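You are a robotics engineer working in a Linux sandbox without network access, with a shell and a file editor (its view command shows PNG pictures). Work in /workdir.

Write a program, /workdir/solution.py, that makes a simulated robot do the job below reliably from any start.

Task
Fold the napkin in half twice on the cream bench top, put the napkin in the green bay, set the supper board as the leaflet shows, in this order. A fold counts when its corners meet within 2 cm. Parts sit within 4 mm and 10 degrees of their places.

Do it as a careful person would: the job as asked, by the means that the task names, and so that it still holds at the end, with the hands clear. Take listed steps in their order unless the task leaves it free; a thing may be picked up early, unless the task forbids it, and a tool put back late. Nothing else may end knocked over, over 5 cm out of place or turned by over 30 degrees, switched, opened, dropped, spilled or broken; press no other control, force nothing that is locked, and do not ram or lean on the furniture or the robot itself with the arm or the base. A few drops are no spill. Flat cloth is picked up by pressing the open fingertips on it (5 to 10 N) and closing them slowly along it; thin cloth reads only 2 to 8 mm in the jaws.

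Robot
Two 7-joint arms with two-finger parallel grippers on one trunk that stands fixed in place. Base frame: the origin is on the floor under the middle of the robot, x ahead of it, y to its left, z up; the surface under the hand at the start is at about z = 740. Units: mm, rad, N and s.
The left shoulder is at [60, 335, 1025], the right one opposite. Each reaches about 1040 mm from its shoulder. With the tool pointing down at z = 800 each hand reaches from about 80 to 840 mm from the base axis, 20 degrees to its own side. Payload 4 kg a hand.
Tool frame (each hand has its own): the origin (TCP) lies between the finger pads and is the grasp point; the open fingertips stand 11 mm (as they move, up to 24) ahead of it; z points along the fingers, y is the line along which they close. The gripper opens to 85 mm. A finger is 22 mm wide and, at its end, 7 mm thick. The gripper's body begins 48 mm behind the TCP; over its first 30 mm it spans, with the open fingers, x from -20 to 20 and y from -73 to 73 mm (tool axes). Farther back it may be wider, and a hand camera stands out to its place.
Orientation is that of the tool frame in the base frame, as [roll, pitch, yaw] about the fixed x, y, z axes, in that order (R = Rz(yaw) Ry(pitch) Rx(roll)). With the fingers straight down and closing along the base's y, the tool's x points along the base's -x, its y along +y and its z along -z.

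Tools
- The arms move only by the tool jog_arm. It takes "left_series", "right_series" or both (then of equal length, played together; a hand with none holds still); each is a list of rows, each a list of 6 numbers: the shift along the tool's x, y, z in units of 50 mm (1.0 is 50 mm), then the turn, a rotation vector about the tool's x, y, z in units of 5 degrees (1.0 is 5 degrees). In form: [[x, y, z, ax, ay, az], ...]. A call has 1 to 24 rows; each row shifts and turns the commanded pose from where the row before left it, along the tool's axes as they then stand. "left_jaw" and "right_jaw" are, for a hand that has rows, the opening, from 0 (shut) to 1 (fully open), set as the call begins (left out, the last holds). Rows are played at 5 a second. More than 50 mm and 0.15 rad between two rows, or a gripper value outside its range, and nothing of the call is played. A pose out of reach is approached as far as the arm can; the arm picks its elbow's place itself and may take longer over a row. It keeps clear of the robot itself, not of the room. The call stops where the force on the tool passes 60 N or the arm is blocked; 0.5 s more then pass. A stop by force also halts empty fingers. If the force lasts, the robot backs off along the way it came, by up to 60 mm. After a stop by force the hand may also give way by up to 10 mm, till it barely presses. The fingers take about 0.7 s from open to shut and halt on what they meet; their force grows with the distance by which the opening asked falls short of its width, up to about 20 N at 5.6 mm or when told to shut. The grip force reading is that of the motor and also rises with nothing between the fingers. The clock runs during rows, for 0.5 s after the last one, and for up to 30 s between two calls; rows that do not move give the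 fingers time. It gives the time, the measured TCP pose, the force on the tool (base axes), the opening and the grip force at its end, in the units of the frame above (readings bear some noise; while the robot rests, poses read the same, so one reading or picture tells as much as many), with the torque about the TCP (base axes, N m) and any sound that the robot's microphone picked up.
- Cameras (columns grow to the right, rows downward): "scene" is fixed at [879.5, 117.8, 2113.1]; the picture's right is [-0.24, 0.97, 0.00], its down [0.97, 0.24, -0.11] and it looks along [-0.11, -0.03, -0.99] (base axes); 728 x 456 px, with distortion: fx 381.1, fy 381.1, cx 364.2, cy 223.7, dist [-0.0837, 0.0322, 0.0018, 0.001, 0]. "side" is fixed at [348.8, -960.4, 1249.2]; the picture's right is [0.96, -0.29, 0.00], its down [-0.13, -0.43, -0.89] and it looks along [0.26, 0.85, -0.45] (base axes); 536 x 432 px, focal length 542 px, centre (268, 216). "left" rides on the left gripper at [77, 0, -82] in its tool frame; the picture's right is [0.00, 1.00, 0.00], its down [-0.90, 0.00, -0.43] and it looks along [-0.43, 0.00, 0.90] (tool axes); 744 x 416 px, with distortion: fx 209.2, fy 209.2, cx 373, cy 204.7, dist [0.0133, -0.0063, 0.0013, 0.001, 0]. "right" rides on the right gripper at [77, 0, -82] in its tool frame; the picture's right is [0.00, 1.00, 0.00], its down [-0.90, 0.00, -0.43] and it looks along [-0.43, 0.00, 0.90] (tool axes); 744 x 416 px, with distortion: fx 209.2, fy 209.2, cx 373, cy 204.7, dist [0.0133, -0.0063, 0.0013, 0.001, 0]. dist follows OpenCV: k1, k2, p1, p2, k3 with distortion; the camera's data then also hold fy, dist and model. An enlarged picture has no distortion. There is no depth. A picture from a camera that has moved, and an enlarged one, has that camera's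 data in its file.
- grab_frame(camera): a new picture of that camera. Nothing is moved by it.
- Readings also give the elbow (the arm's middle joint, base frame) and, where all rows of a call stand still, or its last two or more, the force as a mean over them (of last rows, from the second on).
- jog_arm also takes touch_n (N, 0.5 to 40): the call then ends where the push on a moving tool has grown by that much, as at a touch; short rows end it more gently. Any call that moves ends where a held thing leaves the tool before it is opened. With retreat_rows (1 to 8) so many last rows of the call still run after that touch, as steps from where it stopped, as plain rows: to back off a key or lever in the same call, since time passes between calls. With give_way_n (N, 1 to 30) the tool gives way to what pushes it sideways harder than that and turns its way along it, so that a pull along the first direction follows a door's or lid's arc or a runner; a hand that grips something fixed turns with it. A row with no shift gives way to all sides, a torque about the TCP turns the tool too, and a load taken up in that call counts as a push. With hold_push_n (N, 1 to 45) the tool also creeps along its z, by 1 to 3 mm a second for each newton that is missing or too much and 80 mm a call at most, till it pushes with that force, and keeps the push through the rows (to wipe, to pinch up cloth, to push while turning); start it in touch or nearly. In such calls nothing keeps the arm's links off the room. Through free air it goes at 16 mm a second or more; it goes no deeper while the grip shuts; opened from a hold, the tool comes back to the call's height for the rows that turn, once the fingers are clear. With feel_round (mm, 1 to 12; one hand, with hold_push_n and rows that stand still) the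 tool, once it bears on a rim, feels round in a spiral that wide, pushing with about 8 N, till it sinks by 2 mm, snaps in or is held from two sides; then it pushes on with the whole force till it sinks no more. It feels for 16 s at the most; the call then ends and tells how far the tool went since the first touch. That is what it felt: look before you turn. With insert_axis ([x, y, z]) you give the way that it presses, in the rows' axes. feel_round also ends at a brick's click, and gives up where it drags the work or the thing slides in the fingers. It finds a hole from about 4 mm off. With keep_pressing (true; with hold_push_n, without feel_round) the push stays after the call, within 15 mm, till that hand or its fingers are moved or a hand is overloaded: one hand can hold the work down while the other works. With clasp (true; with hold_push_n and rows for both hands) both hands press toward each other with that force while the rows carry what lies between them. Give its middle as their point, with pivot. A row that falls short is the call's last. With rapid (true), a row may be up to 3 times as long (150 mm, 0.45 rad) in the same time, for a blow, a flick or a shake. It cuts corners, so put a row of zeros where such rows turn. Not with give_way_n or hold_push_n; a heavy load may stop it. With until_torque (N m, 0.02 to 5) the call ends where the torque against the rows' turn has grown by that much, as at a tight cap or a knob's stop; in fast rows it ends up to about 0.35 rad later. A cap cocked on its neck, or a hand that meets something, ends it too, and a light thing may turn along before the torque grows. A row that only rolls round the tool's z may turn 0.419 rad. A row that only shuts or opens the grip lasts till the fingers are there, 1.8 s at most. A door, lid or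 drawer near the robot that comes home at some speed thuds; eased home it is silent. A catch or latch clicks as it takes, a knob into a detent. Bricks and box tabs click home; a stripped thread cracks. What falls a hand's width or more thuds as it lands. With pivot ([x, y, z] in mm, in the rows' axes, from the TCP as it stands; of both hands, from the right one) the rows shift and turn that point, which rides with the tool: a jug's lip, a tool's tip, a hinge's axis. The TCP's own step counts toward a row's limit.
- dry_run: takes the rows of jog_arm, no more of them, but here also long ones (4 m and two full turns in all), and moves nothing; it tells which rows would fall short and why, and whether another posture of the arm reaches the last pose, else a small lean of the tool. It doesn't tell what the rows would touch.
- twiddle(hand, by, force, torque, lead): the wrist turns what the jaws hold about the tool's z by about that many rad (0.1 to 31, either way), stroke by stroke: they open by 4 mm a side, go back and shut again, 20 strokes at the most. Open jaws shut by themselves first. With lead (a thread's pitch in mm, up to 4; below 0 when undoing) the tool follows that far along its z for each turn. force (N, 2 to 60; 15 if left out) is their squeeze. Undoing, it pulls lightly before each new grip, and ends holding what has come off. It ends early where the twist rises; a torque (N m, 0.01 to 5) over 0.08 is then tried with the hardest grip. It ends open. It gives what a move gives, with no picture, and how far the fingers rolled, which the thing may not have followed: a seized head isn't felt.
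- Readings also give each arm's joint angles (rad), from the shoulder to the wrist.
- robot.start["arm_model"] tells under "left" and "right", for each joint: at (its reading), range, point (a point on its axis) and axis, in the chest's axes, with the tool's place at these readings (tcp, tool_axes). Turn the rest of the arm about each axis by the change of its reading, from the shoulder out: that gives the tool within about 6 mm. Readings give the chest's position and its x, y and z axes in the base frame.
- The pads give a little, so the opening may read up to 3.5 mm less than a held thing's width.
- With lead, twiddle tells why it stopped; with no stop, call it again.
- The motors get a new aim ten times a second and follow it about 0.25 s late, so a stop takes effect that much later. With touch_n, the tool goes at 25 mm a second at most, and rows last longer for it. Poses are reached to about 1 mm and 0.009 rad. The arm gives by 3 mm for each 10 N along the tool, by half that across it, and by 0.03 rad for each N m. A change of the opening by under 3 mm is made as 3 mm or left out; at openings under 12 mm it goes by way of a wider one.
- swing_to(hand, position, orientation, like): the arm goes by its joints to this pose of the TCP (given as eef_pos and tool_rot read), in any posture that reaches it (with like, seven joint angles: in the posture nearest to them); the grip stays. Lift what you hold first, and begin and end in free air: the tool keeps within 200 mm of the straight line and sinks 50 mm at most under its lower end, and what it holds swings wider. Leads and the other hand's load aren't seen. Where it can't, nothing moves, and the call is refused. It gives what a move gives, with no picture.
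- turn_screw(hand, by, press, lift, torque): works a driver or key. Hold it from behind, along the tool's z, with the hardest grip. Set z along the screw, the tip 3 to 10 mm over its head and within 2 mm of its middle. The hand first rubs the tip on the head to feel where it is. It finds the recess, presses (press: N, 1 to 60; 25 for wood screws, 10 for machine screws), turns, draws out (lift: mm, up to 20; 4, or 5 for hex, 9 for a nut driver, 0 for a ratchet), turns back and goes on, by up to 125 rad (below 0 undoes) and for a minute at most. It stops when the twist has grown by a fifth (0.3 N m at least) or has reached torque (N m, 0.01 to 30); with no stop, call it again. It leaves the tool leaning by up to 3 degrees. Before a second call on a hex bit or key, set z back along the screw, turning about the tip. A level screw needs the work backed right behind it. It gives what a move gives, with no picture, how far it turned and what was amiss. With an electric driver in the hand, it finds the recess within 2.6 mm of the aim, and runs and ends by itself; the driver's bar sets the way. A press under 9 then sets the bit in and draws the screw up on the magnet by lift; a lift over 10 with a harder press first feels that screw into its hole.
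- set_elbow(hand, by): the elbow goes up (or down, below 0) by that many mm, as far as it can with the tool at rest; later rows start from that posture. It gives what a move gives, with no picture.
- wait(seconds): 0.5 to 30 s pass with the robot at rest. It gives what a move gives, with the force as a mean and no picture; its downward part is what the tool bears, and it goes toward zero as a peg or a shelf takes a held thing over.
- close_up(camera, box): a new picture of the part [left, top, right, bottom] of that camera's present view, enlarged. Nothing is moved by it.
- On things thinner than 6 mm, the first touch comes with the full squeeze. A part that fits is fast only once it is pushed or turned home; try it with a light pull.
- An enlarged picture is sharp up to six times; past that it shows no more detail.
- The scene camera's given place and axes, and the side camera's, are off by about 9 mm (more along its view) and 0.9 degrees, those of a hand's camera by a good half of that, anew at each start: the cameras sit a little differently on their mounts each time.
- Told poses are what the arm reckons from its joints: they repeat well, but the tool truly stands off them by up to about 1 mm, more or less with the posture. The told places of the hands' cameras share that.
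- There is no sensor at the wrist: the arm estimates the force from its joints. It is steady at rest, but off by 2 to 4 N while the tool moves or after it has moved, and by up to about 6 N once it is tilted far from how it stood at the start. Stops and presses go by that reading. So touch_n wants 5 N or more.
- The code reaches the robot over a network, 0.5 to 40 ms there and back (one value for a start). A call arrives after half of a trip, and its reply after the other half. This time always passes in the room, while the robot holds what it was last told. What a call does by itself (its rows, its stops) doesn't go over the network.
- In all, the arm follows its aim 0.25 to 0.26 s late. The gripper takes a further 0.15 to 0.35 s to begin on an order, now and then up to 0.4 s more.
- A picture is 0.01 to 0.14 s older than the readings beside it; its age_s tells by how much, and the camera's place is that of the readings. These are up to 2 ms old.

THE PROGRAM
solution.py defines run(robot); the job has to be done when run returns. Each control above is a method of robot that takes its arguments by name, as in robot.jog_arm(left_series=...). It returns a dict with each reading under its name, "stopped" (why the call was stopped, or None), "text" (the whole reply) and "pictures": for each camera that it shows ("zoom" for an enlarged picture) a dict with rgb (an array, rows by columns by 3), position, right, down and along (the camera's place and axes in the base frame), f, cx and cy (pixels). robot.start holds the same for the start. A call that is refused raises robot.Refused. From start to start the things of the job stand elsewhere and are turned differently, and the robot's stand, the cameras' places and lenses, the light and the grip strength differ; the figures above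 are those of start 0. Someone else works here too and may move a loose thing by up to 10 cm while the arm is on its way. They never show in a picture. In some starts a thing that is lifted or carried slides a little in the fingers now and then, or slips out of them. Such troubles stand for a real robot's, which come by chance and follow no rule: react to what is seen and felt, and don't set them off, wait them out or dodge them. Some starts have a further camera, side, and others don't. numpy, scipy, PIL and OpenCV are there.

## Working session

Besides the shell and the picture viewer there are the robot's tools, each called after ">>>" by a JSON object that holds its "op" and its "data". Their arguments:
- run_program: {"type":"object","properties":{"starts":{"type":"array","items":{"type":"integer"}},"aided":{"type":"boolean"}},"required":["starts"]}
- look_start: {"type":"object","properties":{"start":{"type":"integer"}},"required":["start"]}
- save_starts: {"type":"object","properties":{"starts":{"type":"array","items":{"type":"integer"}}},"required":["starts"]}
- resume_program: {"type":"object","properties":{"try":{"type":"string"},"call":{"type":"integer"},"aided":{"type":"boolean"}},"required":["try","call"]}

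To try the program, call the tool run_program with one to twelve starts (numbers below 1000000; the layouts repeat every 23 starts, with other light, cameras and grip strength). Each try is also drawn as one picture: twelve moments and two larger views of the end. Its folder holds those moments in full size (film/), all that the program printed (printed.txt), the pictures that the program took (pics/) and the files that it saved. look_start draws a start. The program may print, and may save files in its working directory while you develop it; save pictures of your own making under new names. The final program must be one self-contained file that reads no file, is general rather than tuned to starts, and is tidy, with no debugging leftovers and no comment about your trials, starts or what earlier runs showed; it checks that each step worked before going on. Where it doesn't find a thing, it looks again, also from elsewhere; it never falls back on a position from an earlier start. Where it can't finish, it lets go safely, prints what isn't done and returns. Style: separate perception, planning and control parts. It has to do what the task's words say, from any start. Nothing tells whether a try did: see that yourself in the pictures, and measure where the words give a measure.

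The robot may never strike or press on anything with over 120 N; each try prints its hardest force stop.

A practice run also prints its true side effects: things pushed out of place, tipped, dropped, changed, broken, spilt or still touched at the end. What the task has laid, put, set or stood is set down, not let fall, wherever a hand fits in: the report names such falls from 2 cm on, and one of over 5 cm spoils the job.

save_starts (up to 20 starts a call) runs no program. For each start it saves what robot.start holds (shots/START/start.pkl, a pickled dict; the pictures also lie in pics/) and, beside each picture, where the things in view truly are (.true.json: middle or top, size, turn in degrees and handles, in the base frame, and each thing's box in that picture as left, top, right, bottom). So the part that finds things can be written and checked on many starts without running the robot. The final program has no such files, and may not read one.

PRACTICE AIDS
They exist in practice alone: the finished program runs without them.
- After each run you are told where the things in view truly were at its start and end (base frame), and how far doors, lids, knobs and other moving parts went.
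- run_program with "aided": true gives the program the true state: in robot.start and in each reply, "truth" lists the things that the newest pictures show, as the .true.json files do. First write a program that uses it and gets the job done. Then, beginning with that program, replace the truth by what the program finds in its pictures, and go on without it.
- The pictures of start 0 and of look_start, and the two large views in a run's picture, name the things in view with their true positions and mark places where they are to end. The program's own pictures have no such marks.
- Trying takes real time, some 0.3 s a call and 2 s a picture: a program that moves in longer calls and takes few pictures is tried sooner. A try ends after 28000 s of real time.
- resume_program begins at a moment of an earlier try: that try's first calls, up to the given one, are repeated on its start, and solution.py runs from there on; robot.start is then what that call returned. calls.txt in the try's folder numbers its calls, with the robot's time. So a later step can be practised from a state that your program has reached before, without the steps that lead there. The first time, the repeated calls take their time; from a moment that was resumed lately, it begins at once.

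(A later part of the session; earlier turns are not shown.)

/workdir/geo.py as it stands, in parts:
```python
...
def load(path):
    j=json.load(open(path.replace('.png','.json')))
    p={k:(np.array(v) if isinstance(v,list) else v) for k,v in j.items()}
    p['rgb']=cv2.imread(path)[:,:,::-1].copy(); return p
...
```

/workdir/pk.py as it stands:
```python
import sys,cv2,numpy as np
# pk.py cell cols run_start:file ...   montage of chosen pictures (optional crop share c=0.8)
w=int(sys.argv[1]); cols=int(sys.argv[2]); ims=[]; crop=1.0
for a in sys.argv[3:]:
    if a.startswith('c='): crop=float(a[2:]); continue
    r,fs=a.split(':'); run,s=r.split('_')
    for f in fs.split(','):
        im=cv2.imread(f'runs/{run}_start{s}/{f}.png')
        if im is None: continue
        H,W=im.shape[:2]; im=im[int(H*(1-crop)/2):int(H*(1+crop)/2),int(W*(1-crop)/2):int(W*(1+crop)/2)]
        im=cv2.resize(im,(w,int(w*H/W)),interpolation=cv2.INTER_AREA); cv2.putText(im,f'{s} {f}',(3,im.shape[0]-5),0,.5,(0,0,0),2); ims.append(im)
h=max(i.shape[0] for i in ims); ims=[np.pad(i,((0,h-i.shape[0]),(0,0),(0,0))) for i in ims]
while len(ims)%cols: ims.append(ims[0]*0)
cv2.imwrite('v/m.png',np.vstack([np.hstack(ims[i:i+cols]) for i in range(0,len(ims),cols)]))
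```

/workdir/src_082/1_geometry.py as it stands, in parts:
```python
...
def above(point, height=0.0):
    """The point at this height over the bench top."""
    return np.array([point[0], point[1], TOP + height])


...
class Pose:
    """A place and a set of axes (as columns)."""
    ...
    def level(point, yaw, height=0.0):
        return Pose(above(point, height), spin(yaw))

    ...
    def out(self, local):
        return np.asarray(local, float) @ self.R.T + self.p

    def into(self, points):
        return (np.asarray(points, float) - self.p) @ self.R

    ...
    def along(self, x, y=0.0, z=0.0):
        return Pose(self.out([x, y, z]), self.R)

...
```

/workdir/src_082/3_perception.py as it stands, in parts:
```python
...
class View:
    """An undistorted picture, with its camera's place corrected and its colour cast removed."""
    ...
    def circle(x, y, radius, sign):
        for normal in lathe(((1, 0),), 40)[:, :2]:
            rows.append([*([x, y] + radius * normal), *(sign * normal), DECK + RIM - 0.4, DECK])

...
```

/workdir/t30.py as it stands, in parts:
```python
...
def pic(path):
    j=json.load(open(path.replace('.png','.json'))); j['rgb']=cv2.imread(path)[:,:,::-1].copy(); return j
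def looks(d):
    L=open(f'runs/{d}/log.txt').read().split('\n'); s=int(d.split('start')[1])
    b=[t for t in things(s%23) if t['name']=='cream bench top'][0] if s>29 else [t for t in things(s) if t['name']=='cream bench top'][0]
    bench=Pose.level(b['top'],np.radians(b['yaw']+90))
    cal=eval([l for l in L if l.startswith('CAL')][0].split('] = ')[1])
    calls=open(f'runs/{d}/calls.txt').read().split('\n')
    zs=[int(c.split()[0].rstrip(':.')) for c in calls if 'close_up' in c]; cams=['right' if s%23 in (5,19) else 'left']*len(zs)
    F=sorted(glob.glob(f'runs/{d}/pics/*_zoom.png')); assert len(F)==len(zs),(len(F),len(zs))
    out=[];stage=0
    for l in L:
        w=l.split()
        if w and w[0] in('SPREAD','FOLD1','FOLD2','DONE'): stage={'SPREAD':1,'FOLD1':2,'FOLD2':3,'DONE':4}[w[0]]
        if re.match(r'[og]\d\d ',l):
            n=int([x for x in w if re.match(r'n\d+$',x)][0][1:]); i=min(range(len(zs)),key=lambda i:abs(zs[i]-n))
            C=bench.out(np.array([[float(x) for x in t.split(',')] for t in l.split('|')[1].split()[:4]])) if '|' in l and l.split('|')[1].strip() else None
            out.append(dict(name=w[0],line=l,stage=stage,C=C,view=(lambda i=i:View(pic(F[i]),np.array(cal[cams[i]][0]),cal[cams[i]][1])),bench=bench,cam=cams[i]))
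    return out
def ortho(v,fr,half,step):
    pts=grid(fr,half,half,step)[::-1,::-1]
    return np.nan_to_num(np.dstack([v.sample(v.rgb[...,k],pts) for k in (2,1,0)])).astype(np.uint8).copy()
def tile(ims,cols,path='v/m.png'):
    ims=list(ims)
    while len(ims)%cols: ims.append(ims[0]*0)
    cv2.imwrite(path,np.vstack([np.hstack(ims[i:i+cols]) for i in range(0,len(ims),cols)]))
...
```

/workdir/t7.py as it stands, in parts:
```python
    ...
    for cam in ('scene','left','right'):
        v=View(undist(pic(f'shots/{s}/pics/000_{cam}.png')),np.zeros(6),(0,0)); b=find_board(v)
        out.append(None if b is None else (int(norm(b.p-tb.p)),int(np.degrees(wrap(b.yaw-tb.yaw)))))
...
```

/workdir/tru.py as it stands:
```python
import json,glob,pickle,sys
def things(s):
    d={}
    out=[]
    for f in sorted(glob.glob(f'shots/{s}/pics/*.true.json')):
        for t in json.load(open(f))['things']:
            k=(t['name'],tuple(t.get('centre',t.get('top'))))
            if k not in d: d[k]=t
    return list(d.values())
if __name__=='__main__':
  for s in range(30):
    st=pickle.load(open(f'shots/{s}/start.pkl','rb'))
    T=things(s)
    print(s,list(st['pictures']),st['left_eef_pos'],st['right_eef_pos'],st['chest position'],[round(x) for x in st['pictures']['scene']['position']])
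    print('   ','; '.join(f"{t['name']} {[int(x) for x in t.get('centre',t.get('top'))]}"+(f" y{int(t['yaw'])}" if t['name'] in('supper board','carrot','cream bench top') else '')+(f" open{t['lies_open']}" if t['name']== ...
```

```bash
cd /workdir && cat runs/085*/log.txt | cut -c1-260; cat runs/083*/log.txt | cut -c1-260; ls runs/085*/
```

```text
o00 t365 n8 0.48  box 151 305 | -369,399,-1 -367,396,-8 -64,413,4 -61,414,4 10:8 32:3
  in [(array([-0.2, -0.7, -0.5]), [-3.6, 1.9, -0.7]), (array([-0.5, -0.4,  0.2]), [-1.3, 2.2, -3.6])] [[-24,399,-1],[-22,396,-8],[281,413,4],[284,414,4]]
  shut [(2.1, 19.9), (2.1, 20.1)] s00  z 6 6 4 4 10:9 32:2 [[-24,406,6],[-23,397,6],[280,411,4],[282,411,4]]
TAKEN 18
 hang .4 ('low', array([4., 8., 7.]), array([-51. , 401. ,  15.5]))
 laid .4 [1, 1] ('low', array([ 5., 10., -2.]), array([ 37.5, 403. ,   2. ]))
 hang 1.2 ('low', array([12.,  1., -3.]), array([-58. , 405.5,  21.5])) s01  z 331 331 23 20 10:9 32:13
 laid 1.2 [2, 1] ('low', array([ 0.,  1., -1.]), array([ 22. , 397.5,   1.5])) s02  z 136 135 2 1 10:9 32:1
 hang 1.2 ('low', array([ 9.,  0., -4.]), array([-17.5, 402. ,  19. ]))
 touch 1.2 [2, 1] ('low', array([ 9.,  5., -4.]), array([ 37.5, 401.5,   3. ])) s03  z 135 134 5 1 10:9 32:11
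 near ('low', array([ 9.,  5., -4.]), array([ 37.5, 401.5,   3. ])) s04 z 85 84 5 1 10:9 32:11 s05 z 85 84 5 1 10:9 32:11 [[93,407,85],[93,398,84],[33,399,5],[42,404,1]]
 down s06  z 29 29 6 1 10:9 20:25 21:24 30:28 31:29 32:10 [[41,406,29],[41,397,29],[34,399,6],[41,404,1]] [[-1.5, 0.8, 0.2], [-2.0, 1.8, -0.8]]
 off s07  z 2 2 3 1 10:9 20:7 21:5 30:8 31:14 32:10 [[33,405,2],[28,398,2],[33,398,3],[41,404,1]]
o01 t442 n55 0.24  box 152 153 | -312,405,2 -317,398,2 -312,398,3 -304,404,1 10:9 20:7 21:5 30:8 31:14 32:10
FOLD2 55 [[33,405,2],[28,398,2],[33,398,3],[41,404,1]]
[[254,70,2],[-21,209,-2],[110,486,7],[389,350,5]]
o00 t227 n8 0.93  box 300 302 | -91,70,2 -366,209,-2 -235,486,7 44,350,5 
  draw {'right': [[-332, 222], [-345, 212], [-315, 212], [-100, 212]], 'left': [[-223, 450], [-345, 448], [-315, 448], [-100, 448]]}
   press 0.8 [(array([ 0.1,  1. , -0.1]), [-2.1, -1.0, 6.9], 29)]
  pinch [('right', 2.3, 7.4)]
   press -0.3 [(array([ 0.7,  0. , -0.9]), [-3.2, -1.8, 7.3], 0)]
  pinch [('left', 2.3, 3.9)]
   drawn [(array([-0. , -0.8, -0.1]), 2.1), (array([-0.5,  0.7,  2.2]), 2.3)]
IRONED 32 s00  z 1 37 10 1  [[-8,181,1],[236,202,37],[212,466,10],[7,494,1]]
   press -0.05 [(array([1.6, 1.5, 1.8]), [-1.7, -1.1, 5.9], 20), (array([0.1, 0.3, 1.3]), [-2.1, -0.2, 6.3], 0)]
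SLID 41 s01  z -19 37 8 -14  [[-19,179,-19],[224,205,37],[181,478,8],[-23,495,-14]]
  over right [ 0.1 -0.8  0.6] [1.12, 0.94, -0.08, 1.57, 2.28, 0.78, -1.24]
  over left [-0.1  0.3 -0. ] [-1.86, 1.3, -1.29, 2.05, 0.16, 0.08, 2.81]
  at -45 90 [(array([-0.3, -0.6, -0.2]), [-1.1, 1.0, -0.2]), (array([1. , 0.3, 0.3]), [-1.6, 1.4, -2.0])]
  at -45 -12 [(array([-0.4,  0.3,  0.6]), [-3.0, 1.2, -0.2]), (array([-0.6,  0.7,  0.5]), [-0.5, 0.9, -0.8])]
  at 0 -8 [(array([ 0.1,  0.1, -0. ]), [-1.9, 1.0, 0.4]), (array([-0.3, -1.1, -0.8]), [-1.1, 0.9, 0.4])]
  at 0 1 [(array([ 0.1, -0.8, -0.7]), [-1.1, 2.0, -0.1]), (array([ 0.4, -0.1, -0.1]), [-0.1, 1.7, -0.4])]
  open s02  z -19 37 8 -14  s03  z -19 37 8 -14  [[-19,179,-19],[224,205,37],[181,478,8],[-23,495,-14]]
  shut [(1.6, 20.4, [-4.5, 0.8, 3.0]), (2.1, 20.1, [-3.1, 2.9, 0.9])] s04  z 1 38 8 9  [[-9,182,1],[235,204,38],[181,478,8],[-22,493,9]]
TAKEN 53
 hang s05  z 299 18 10 305  [[-47,183,299],[-27,180,18],[-10,480,10],[-59,493,305]] [array([-1. ,  0.3, -0.5]), array([-0.2,  0.3, -0.1])]
 laid s06  z 104 1 5 111  [[262,181,104],[48,173,1],[30,478,5],[250,495,111]]
 near s07  z 74 1 5 81  s08 z 74 1 5 81  [[104,174,74],[48,173,1],[31,478,5],[85,485,81]]
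 down s09  z 20 3 5 26 10:20 32:21 [[48,171,20],[37,172,3],[31,478,5],[31,481,26]] [[-1.7, 1.7, 0.6], [-0.8, 0.9, -1.2]]
 off s10  z 2 1 3 4 10:1 32:6 [[37,171,2],[37,172,1],[31,478,3],[27,482,4]]
o01 t347 n74 0.48  box 152 308 | -308,171,2 -308,172,1 -314,478,3 -318,482,4 10:1 32:6
FOLD1 74 [[37,171,2],[37,172,1],[31,478,3],[27,482,4]]
calls.txt
film
film.png
log.txt
o00.png
o01.png
pics
printed.txt
s00.png
s01.png
s02.png
s03.png
s04.png
s05.png
s06.png
s07.png
solution.py
```

```bash
cd /workdir && python3 pk.py 500 3 085_0:s01,s02,s04,s05,s07,o01 083_0:s00,s01,s05,s06,s07,o01
```

```text
(no output)
```

View /workdir/v/m.png

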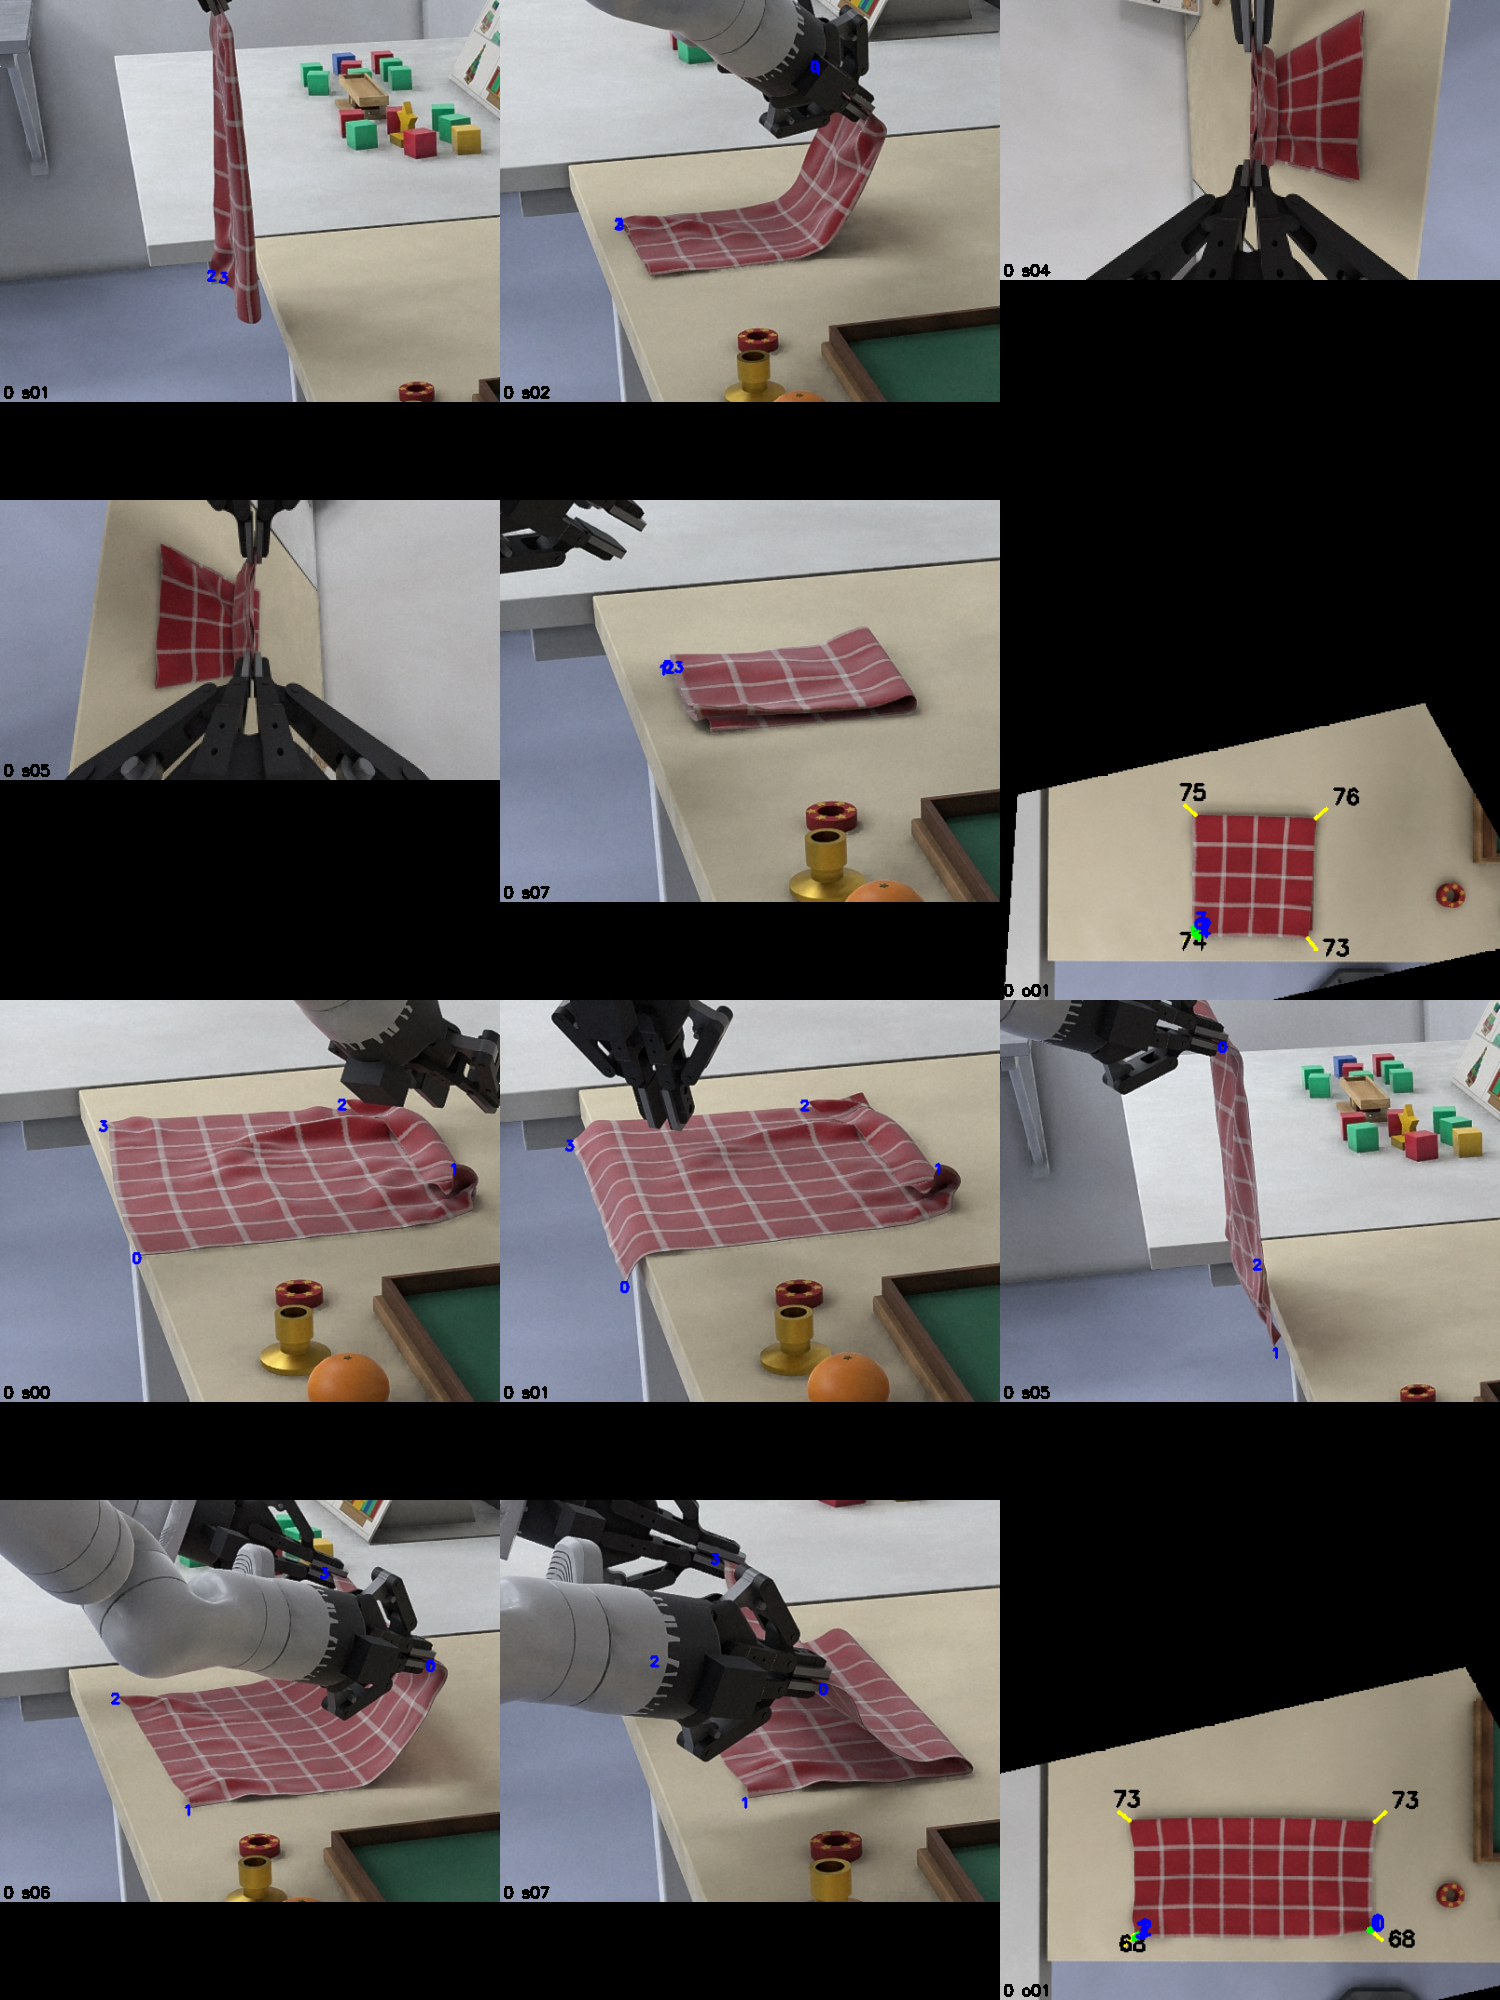

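```bash
cd /workdir && ls -d runs/079* runs/077*; a=""; for d in runs/079_start*; do s=${d##*start}; a="$a 079_$s:o00,o01,o02"; done; python3 pk.py 300 6 $a
```

```text
runs/077_start0
runs/077_start10
runs/077_start13
runs/077_start18
runs/077_start2
runs/077_start22
runs/077_start3
runs/077_start5
runs/077_start7
runs/077_start9
runs/079_start0
runs/079_start1
runs/079_start10
runs/079_start18
runs/079_start2
runs/079_start20
runs/079_start3
runs/079_start5
runs/079_start7
runs/079_start9
```

View /workdir/v/m.png

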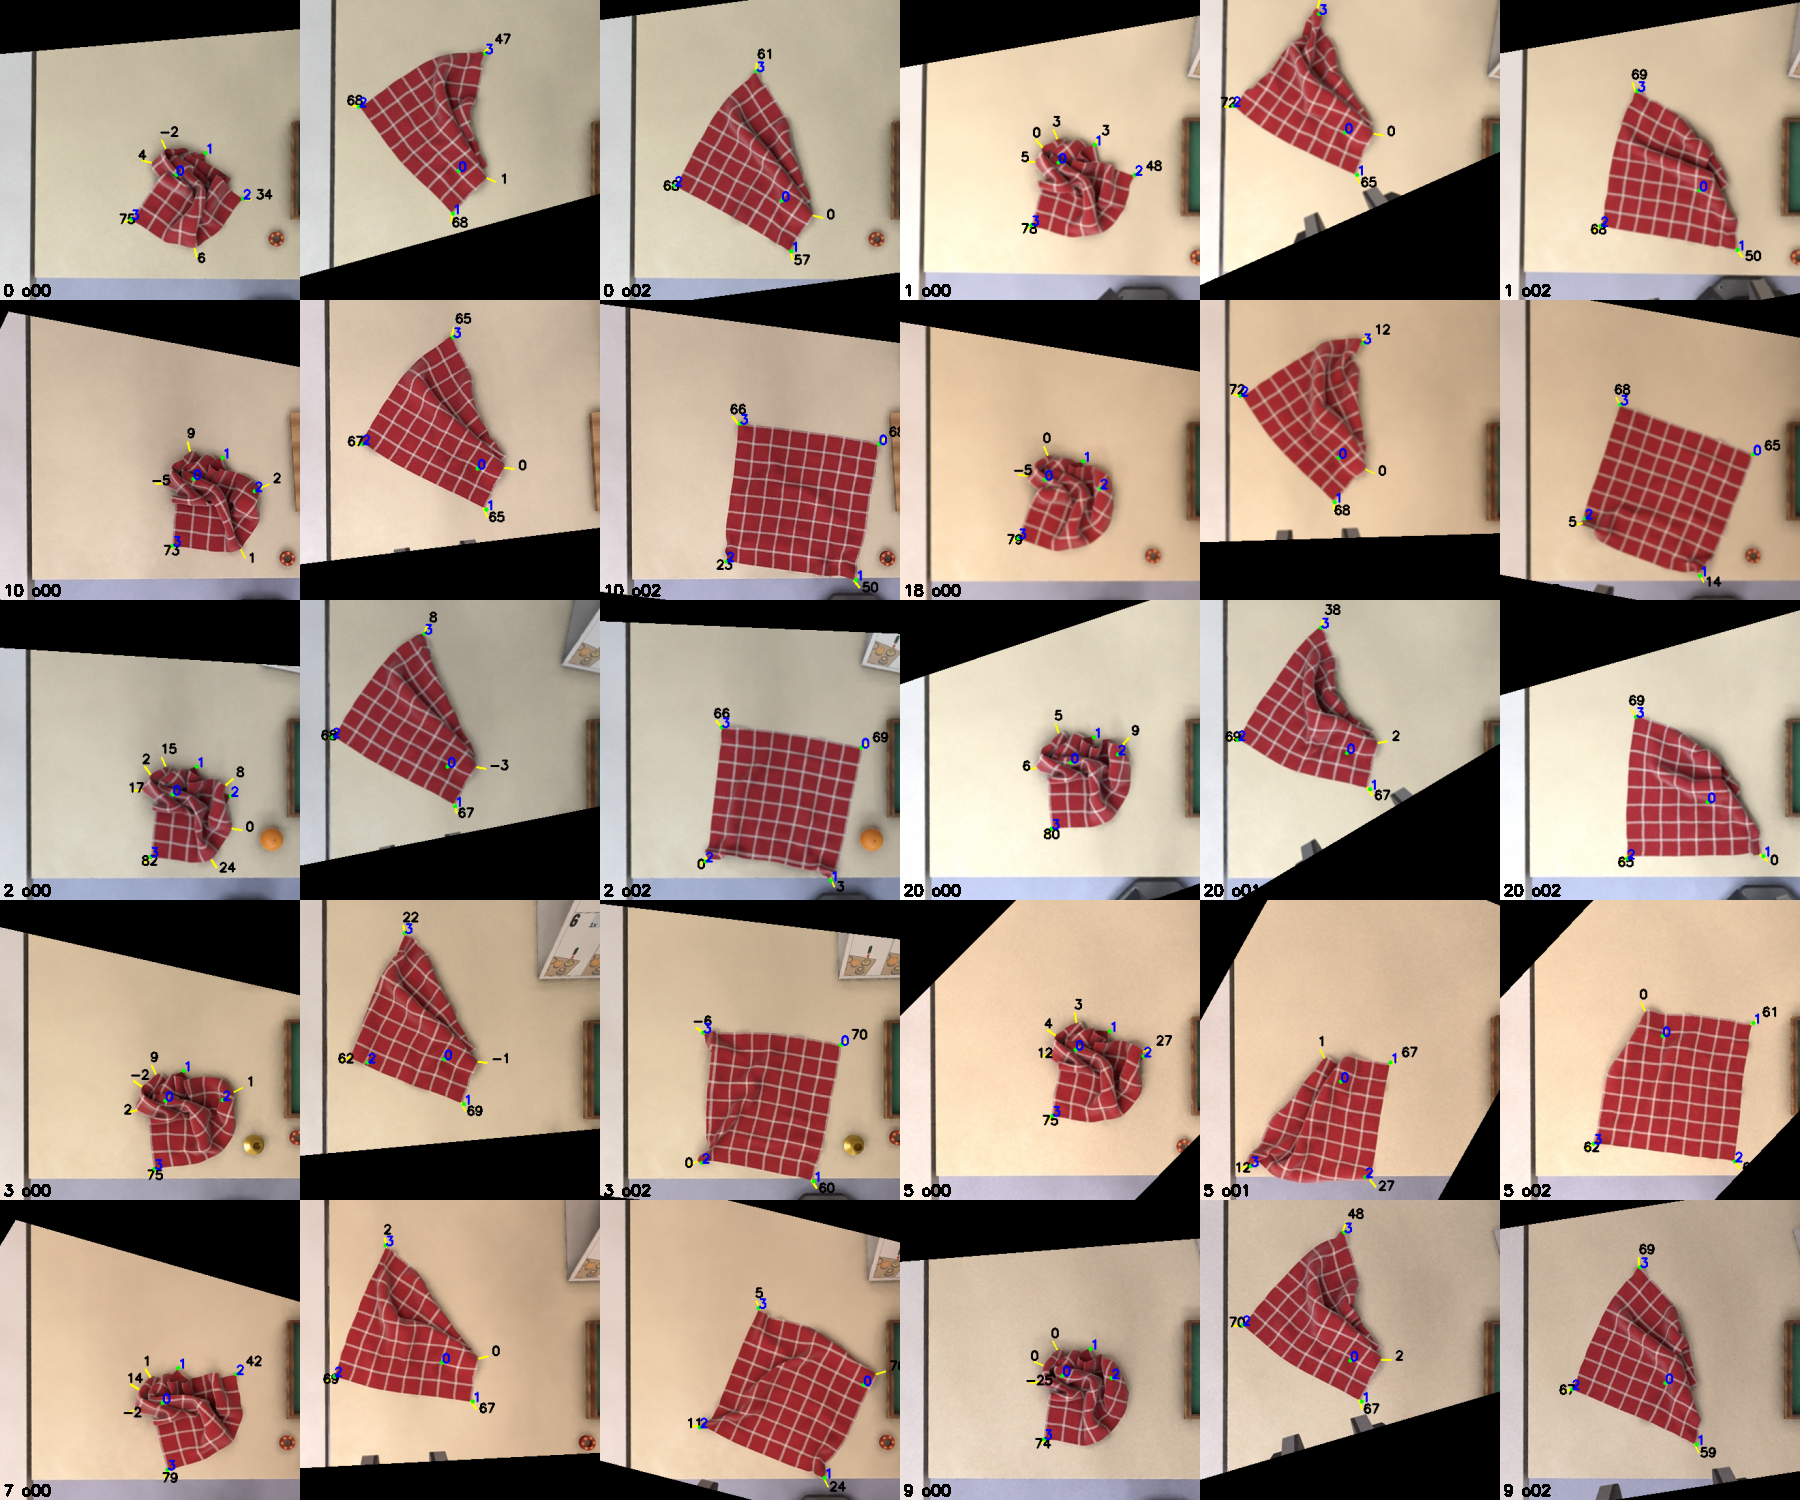

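```bash
cd /workdir && cat > t34.py <<'E'
exec(open('t30.py').read())
ims=[]
for s in (1,20,19,7):
    b=[t for t in things(s) if t['name']=='cream bench top'][0]; bench=Pose.level(b['top'],np.radians(b['yaw']+90))
    v=View(pic(f'shots/{s}/pics/'+[f for f in os.listdir(f'shots/{s}/pics') if 'scene' in f and f.endswith('.png')][0]),np.zeros(6),(0,0))
    E=bench.along(-345)
    fr=E.along(-100,100); im=ortho(v,fr,600,1.5)
    f=lambda P: tuple(int(x) for x in ((600-fr.into(P)[:2])/1.5)[::-1])
    for y in range(-400,601,100): cv2.circle(im,f(E.out([0,y,0])),2,(255,0,0),-1); cv2.putText(im,str(y),f(E.out([10,y,0])),0,.4,(255,0,0),1)
    for P in ((60,335),(60,-335),(160,450),(160,-450),(0,0)): cv2.circle(im,f(above(P)),3,(0,255,0),-1)
    ims.append(im)
tile(ims,2)
E
python3 t34.py; ls runs/079_start1/pics | head -30
```

```text
000_left.json
000_left.png
000_right.json
000_right.png
000_scene.json
000_scene.png
000_side.json
000_side.png
005_zoom.json
005_zoom.png
009_zoom.json
009_zoom.png
012_zoom.json
012_zoom.png
016_zoom.json
016_zoom.png
020_zoom.json
020_zoom.png
025_zoom.json
025_zoom.png
028_zoom.json
028_zoom.png
032_zoom.json
032_zoom.png
035_zoom.json
035_zoom.png
039_zoom.json
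039_zoom.png
042_zoom.json
042_zoom.png
```

View /workdir/v/m.png

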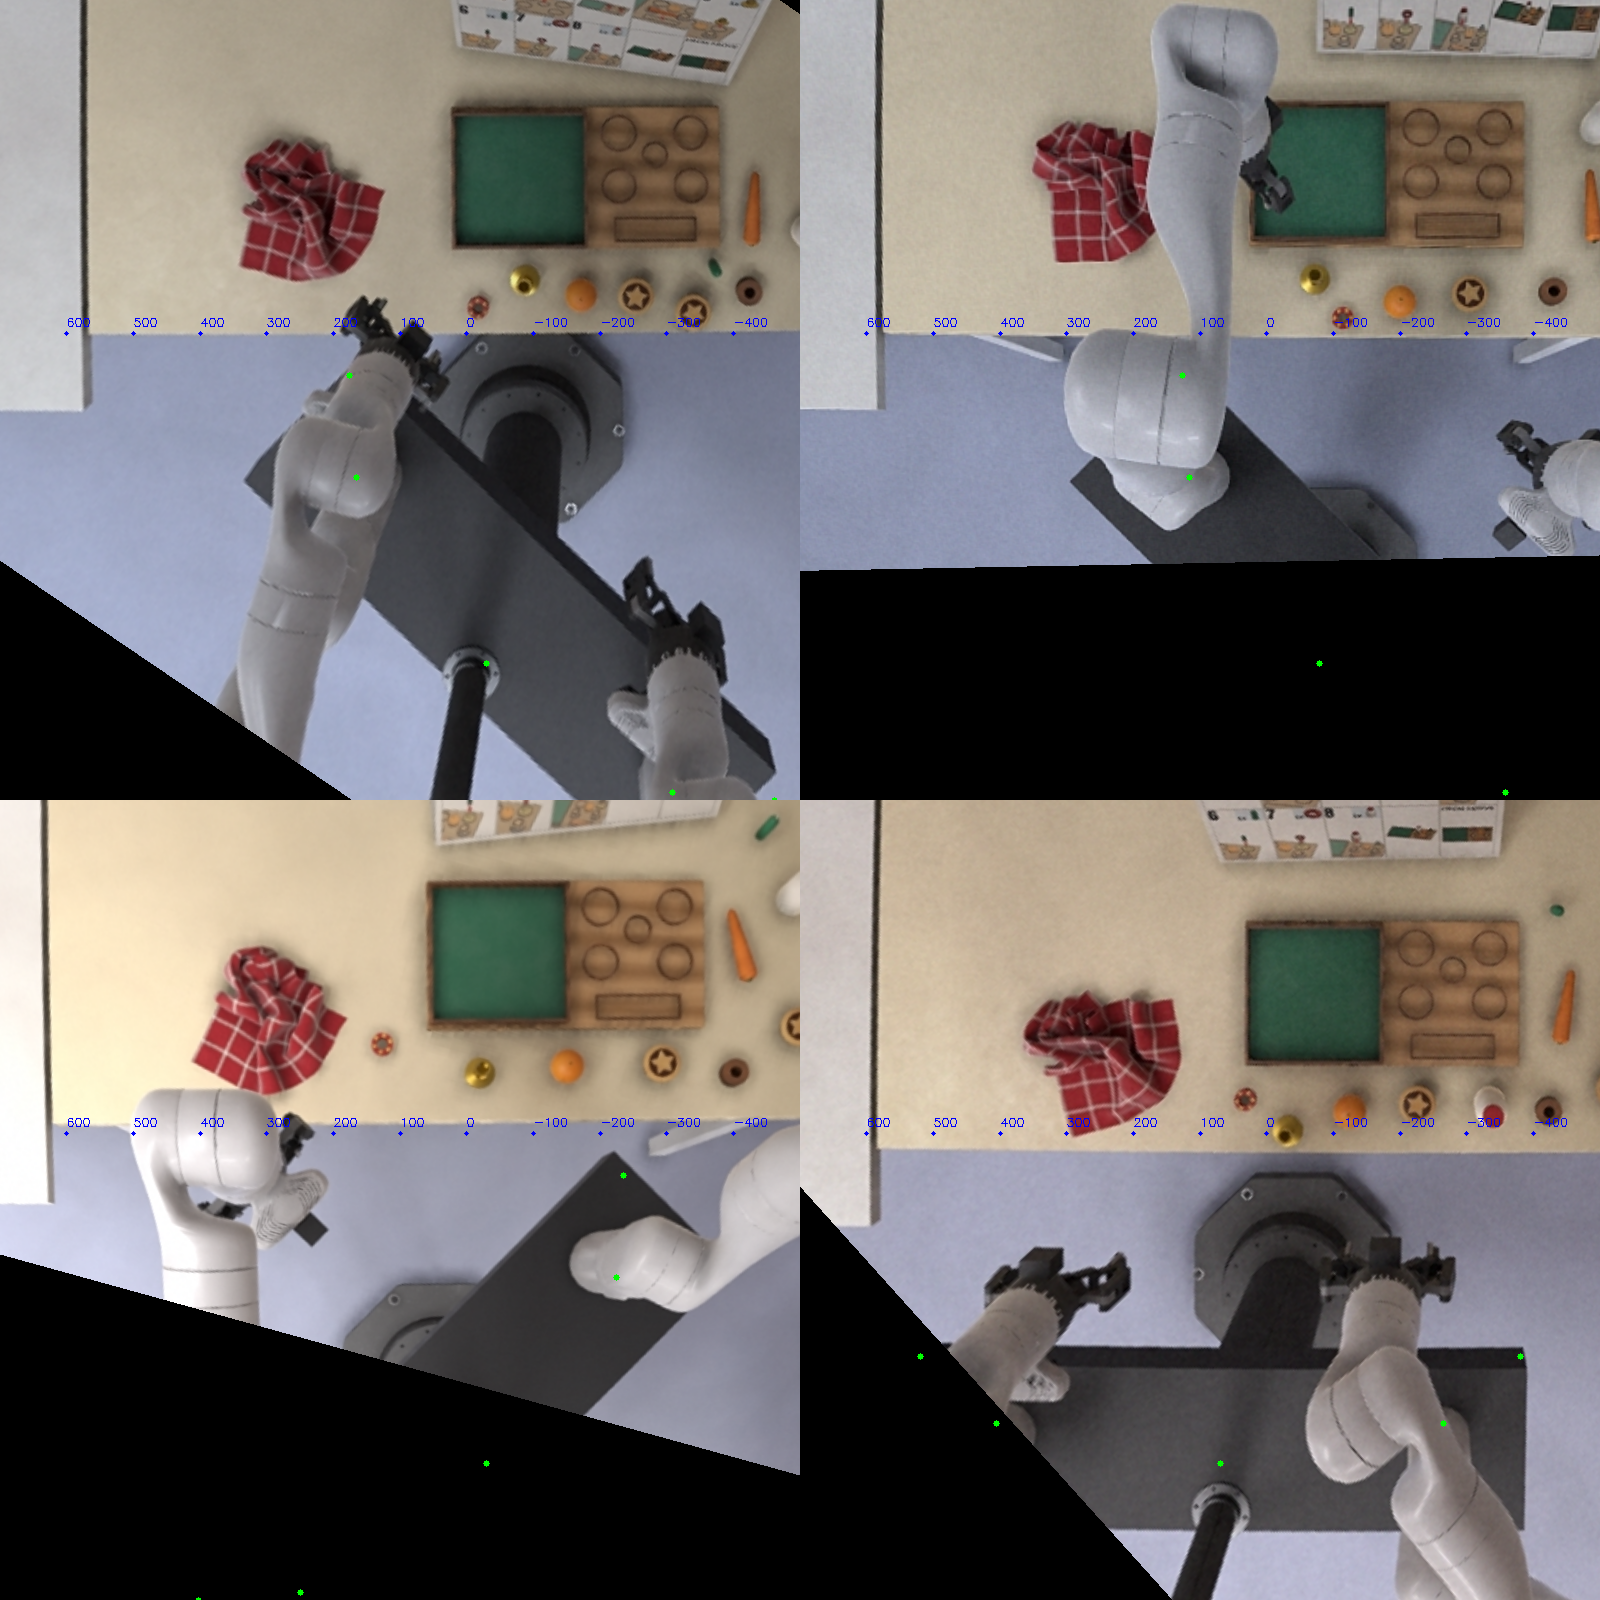

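```bash
cd /workdir && cp -r src src_085
python3 - <<'E'
import pickle,numpy as np
s=pickle.load(open('/workdir/shots/0/start.pkl','rb'))
print(s['arm_model']['left']['range'], s['arm_model']['left']['point'])
E
grep -n "close_up" runs/085_start0/calls.txt | tail -8; ls runs/085_start0/pics | tail -30; grep -n "close_up" runs/083_start0/calls.txt | tail -6;  ls runs/083_start0/pics | tail -12
```

```text
[[-3.05433, 3.05433], [-2.19911, 2.19911], [-3.05433, 3.05433], [0.03491, 2.53073], [-3.05433, 3.05433], [-2.04204, 2.04204], [-3.05433, 3.05433]] [[60.0, 330.0, -128.4], [59.6, 335.4, 0.0], [130.4, 347.7, 197.8], [200.1, 347.6, 396.4], [388.9, 276.6, 343.8], [485.8, 243.5, 316.6], [485.6, 243.3, 149.1]]
249:249 418.0 s close_up
250:250 418.0 s close_up
253:253 421.2 s close_up
254:254 421.3 s close_up
255:255 421.3 s close_up
258:258 424.4 s close_up
261:261 429.2 s close_up
266:266 442.1 s close_up
273_zoom.json
273_zoom.png
276_zoom.json
276_zoom.png
279_zoom.json
279_zoom.png
280_zoom.json
280_zoom.png
284_zoom.json
284_zoom.png
285_zoom.json
285_zoom.png
288_zoom.json
288_zoom.png
291_zoom.json
291_zoom.png
292_zoom.json
292_zoom.png
295_zoom.json
295_zoom.png
296_zoom.json
296_zoom.png
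297_zoom.json
297_zoom.png
300_zoom.json
300_zoom.png
304_zoom.json
304_zoom.png
309_zoom.json
309_zoom.png
179:179 324.5 s close_up
182:182 328.4 s close_up
183:183 328.4 s close_up
186:186 331.5 s close_up
189:189 336.1 s close_up
194:194 347.5 s close_up
215_zoom.json
215_zoom.png
218_zoom.json
218_zoom.png
219_zoom.json
219_zoom.png
223_zoom.json
223_zoom.png
226_zoom.json
226_zoom.png
231_zoom.json
231_zoom.png
```

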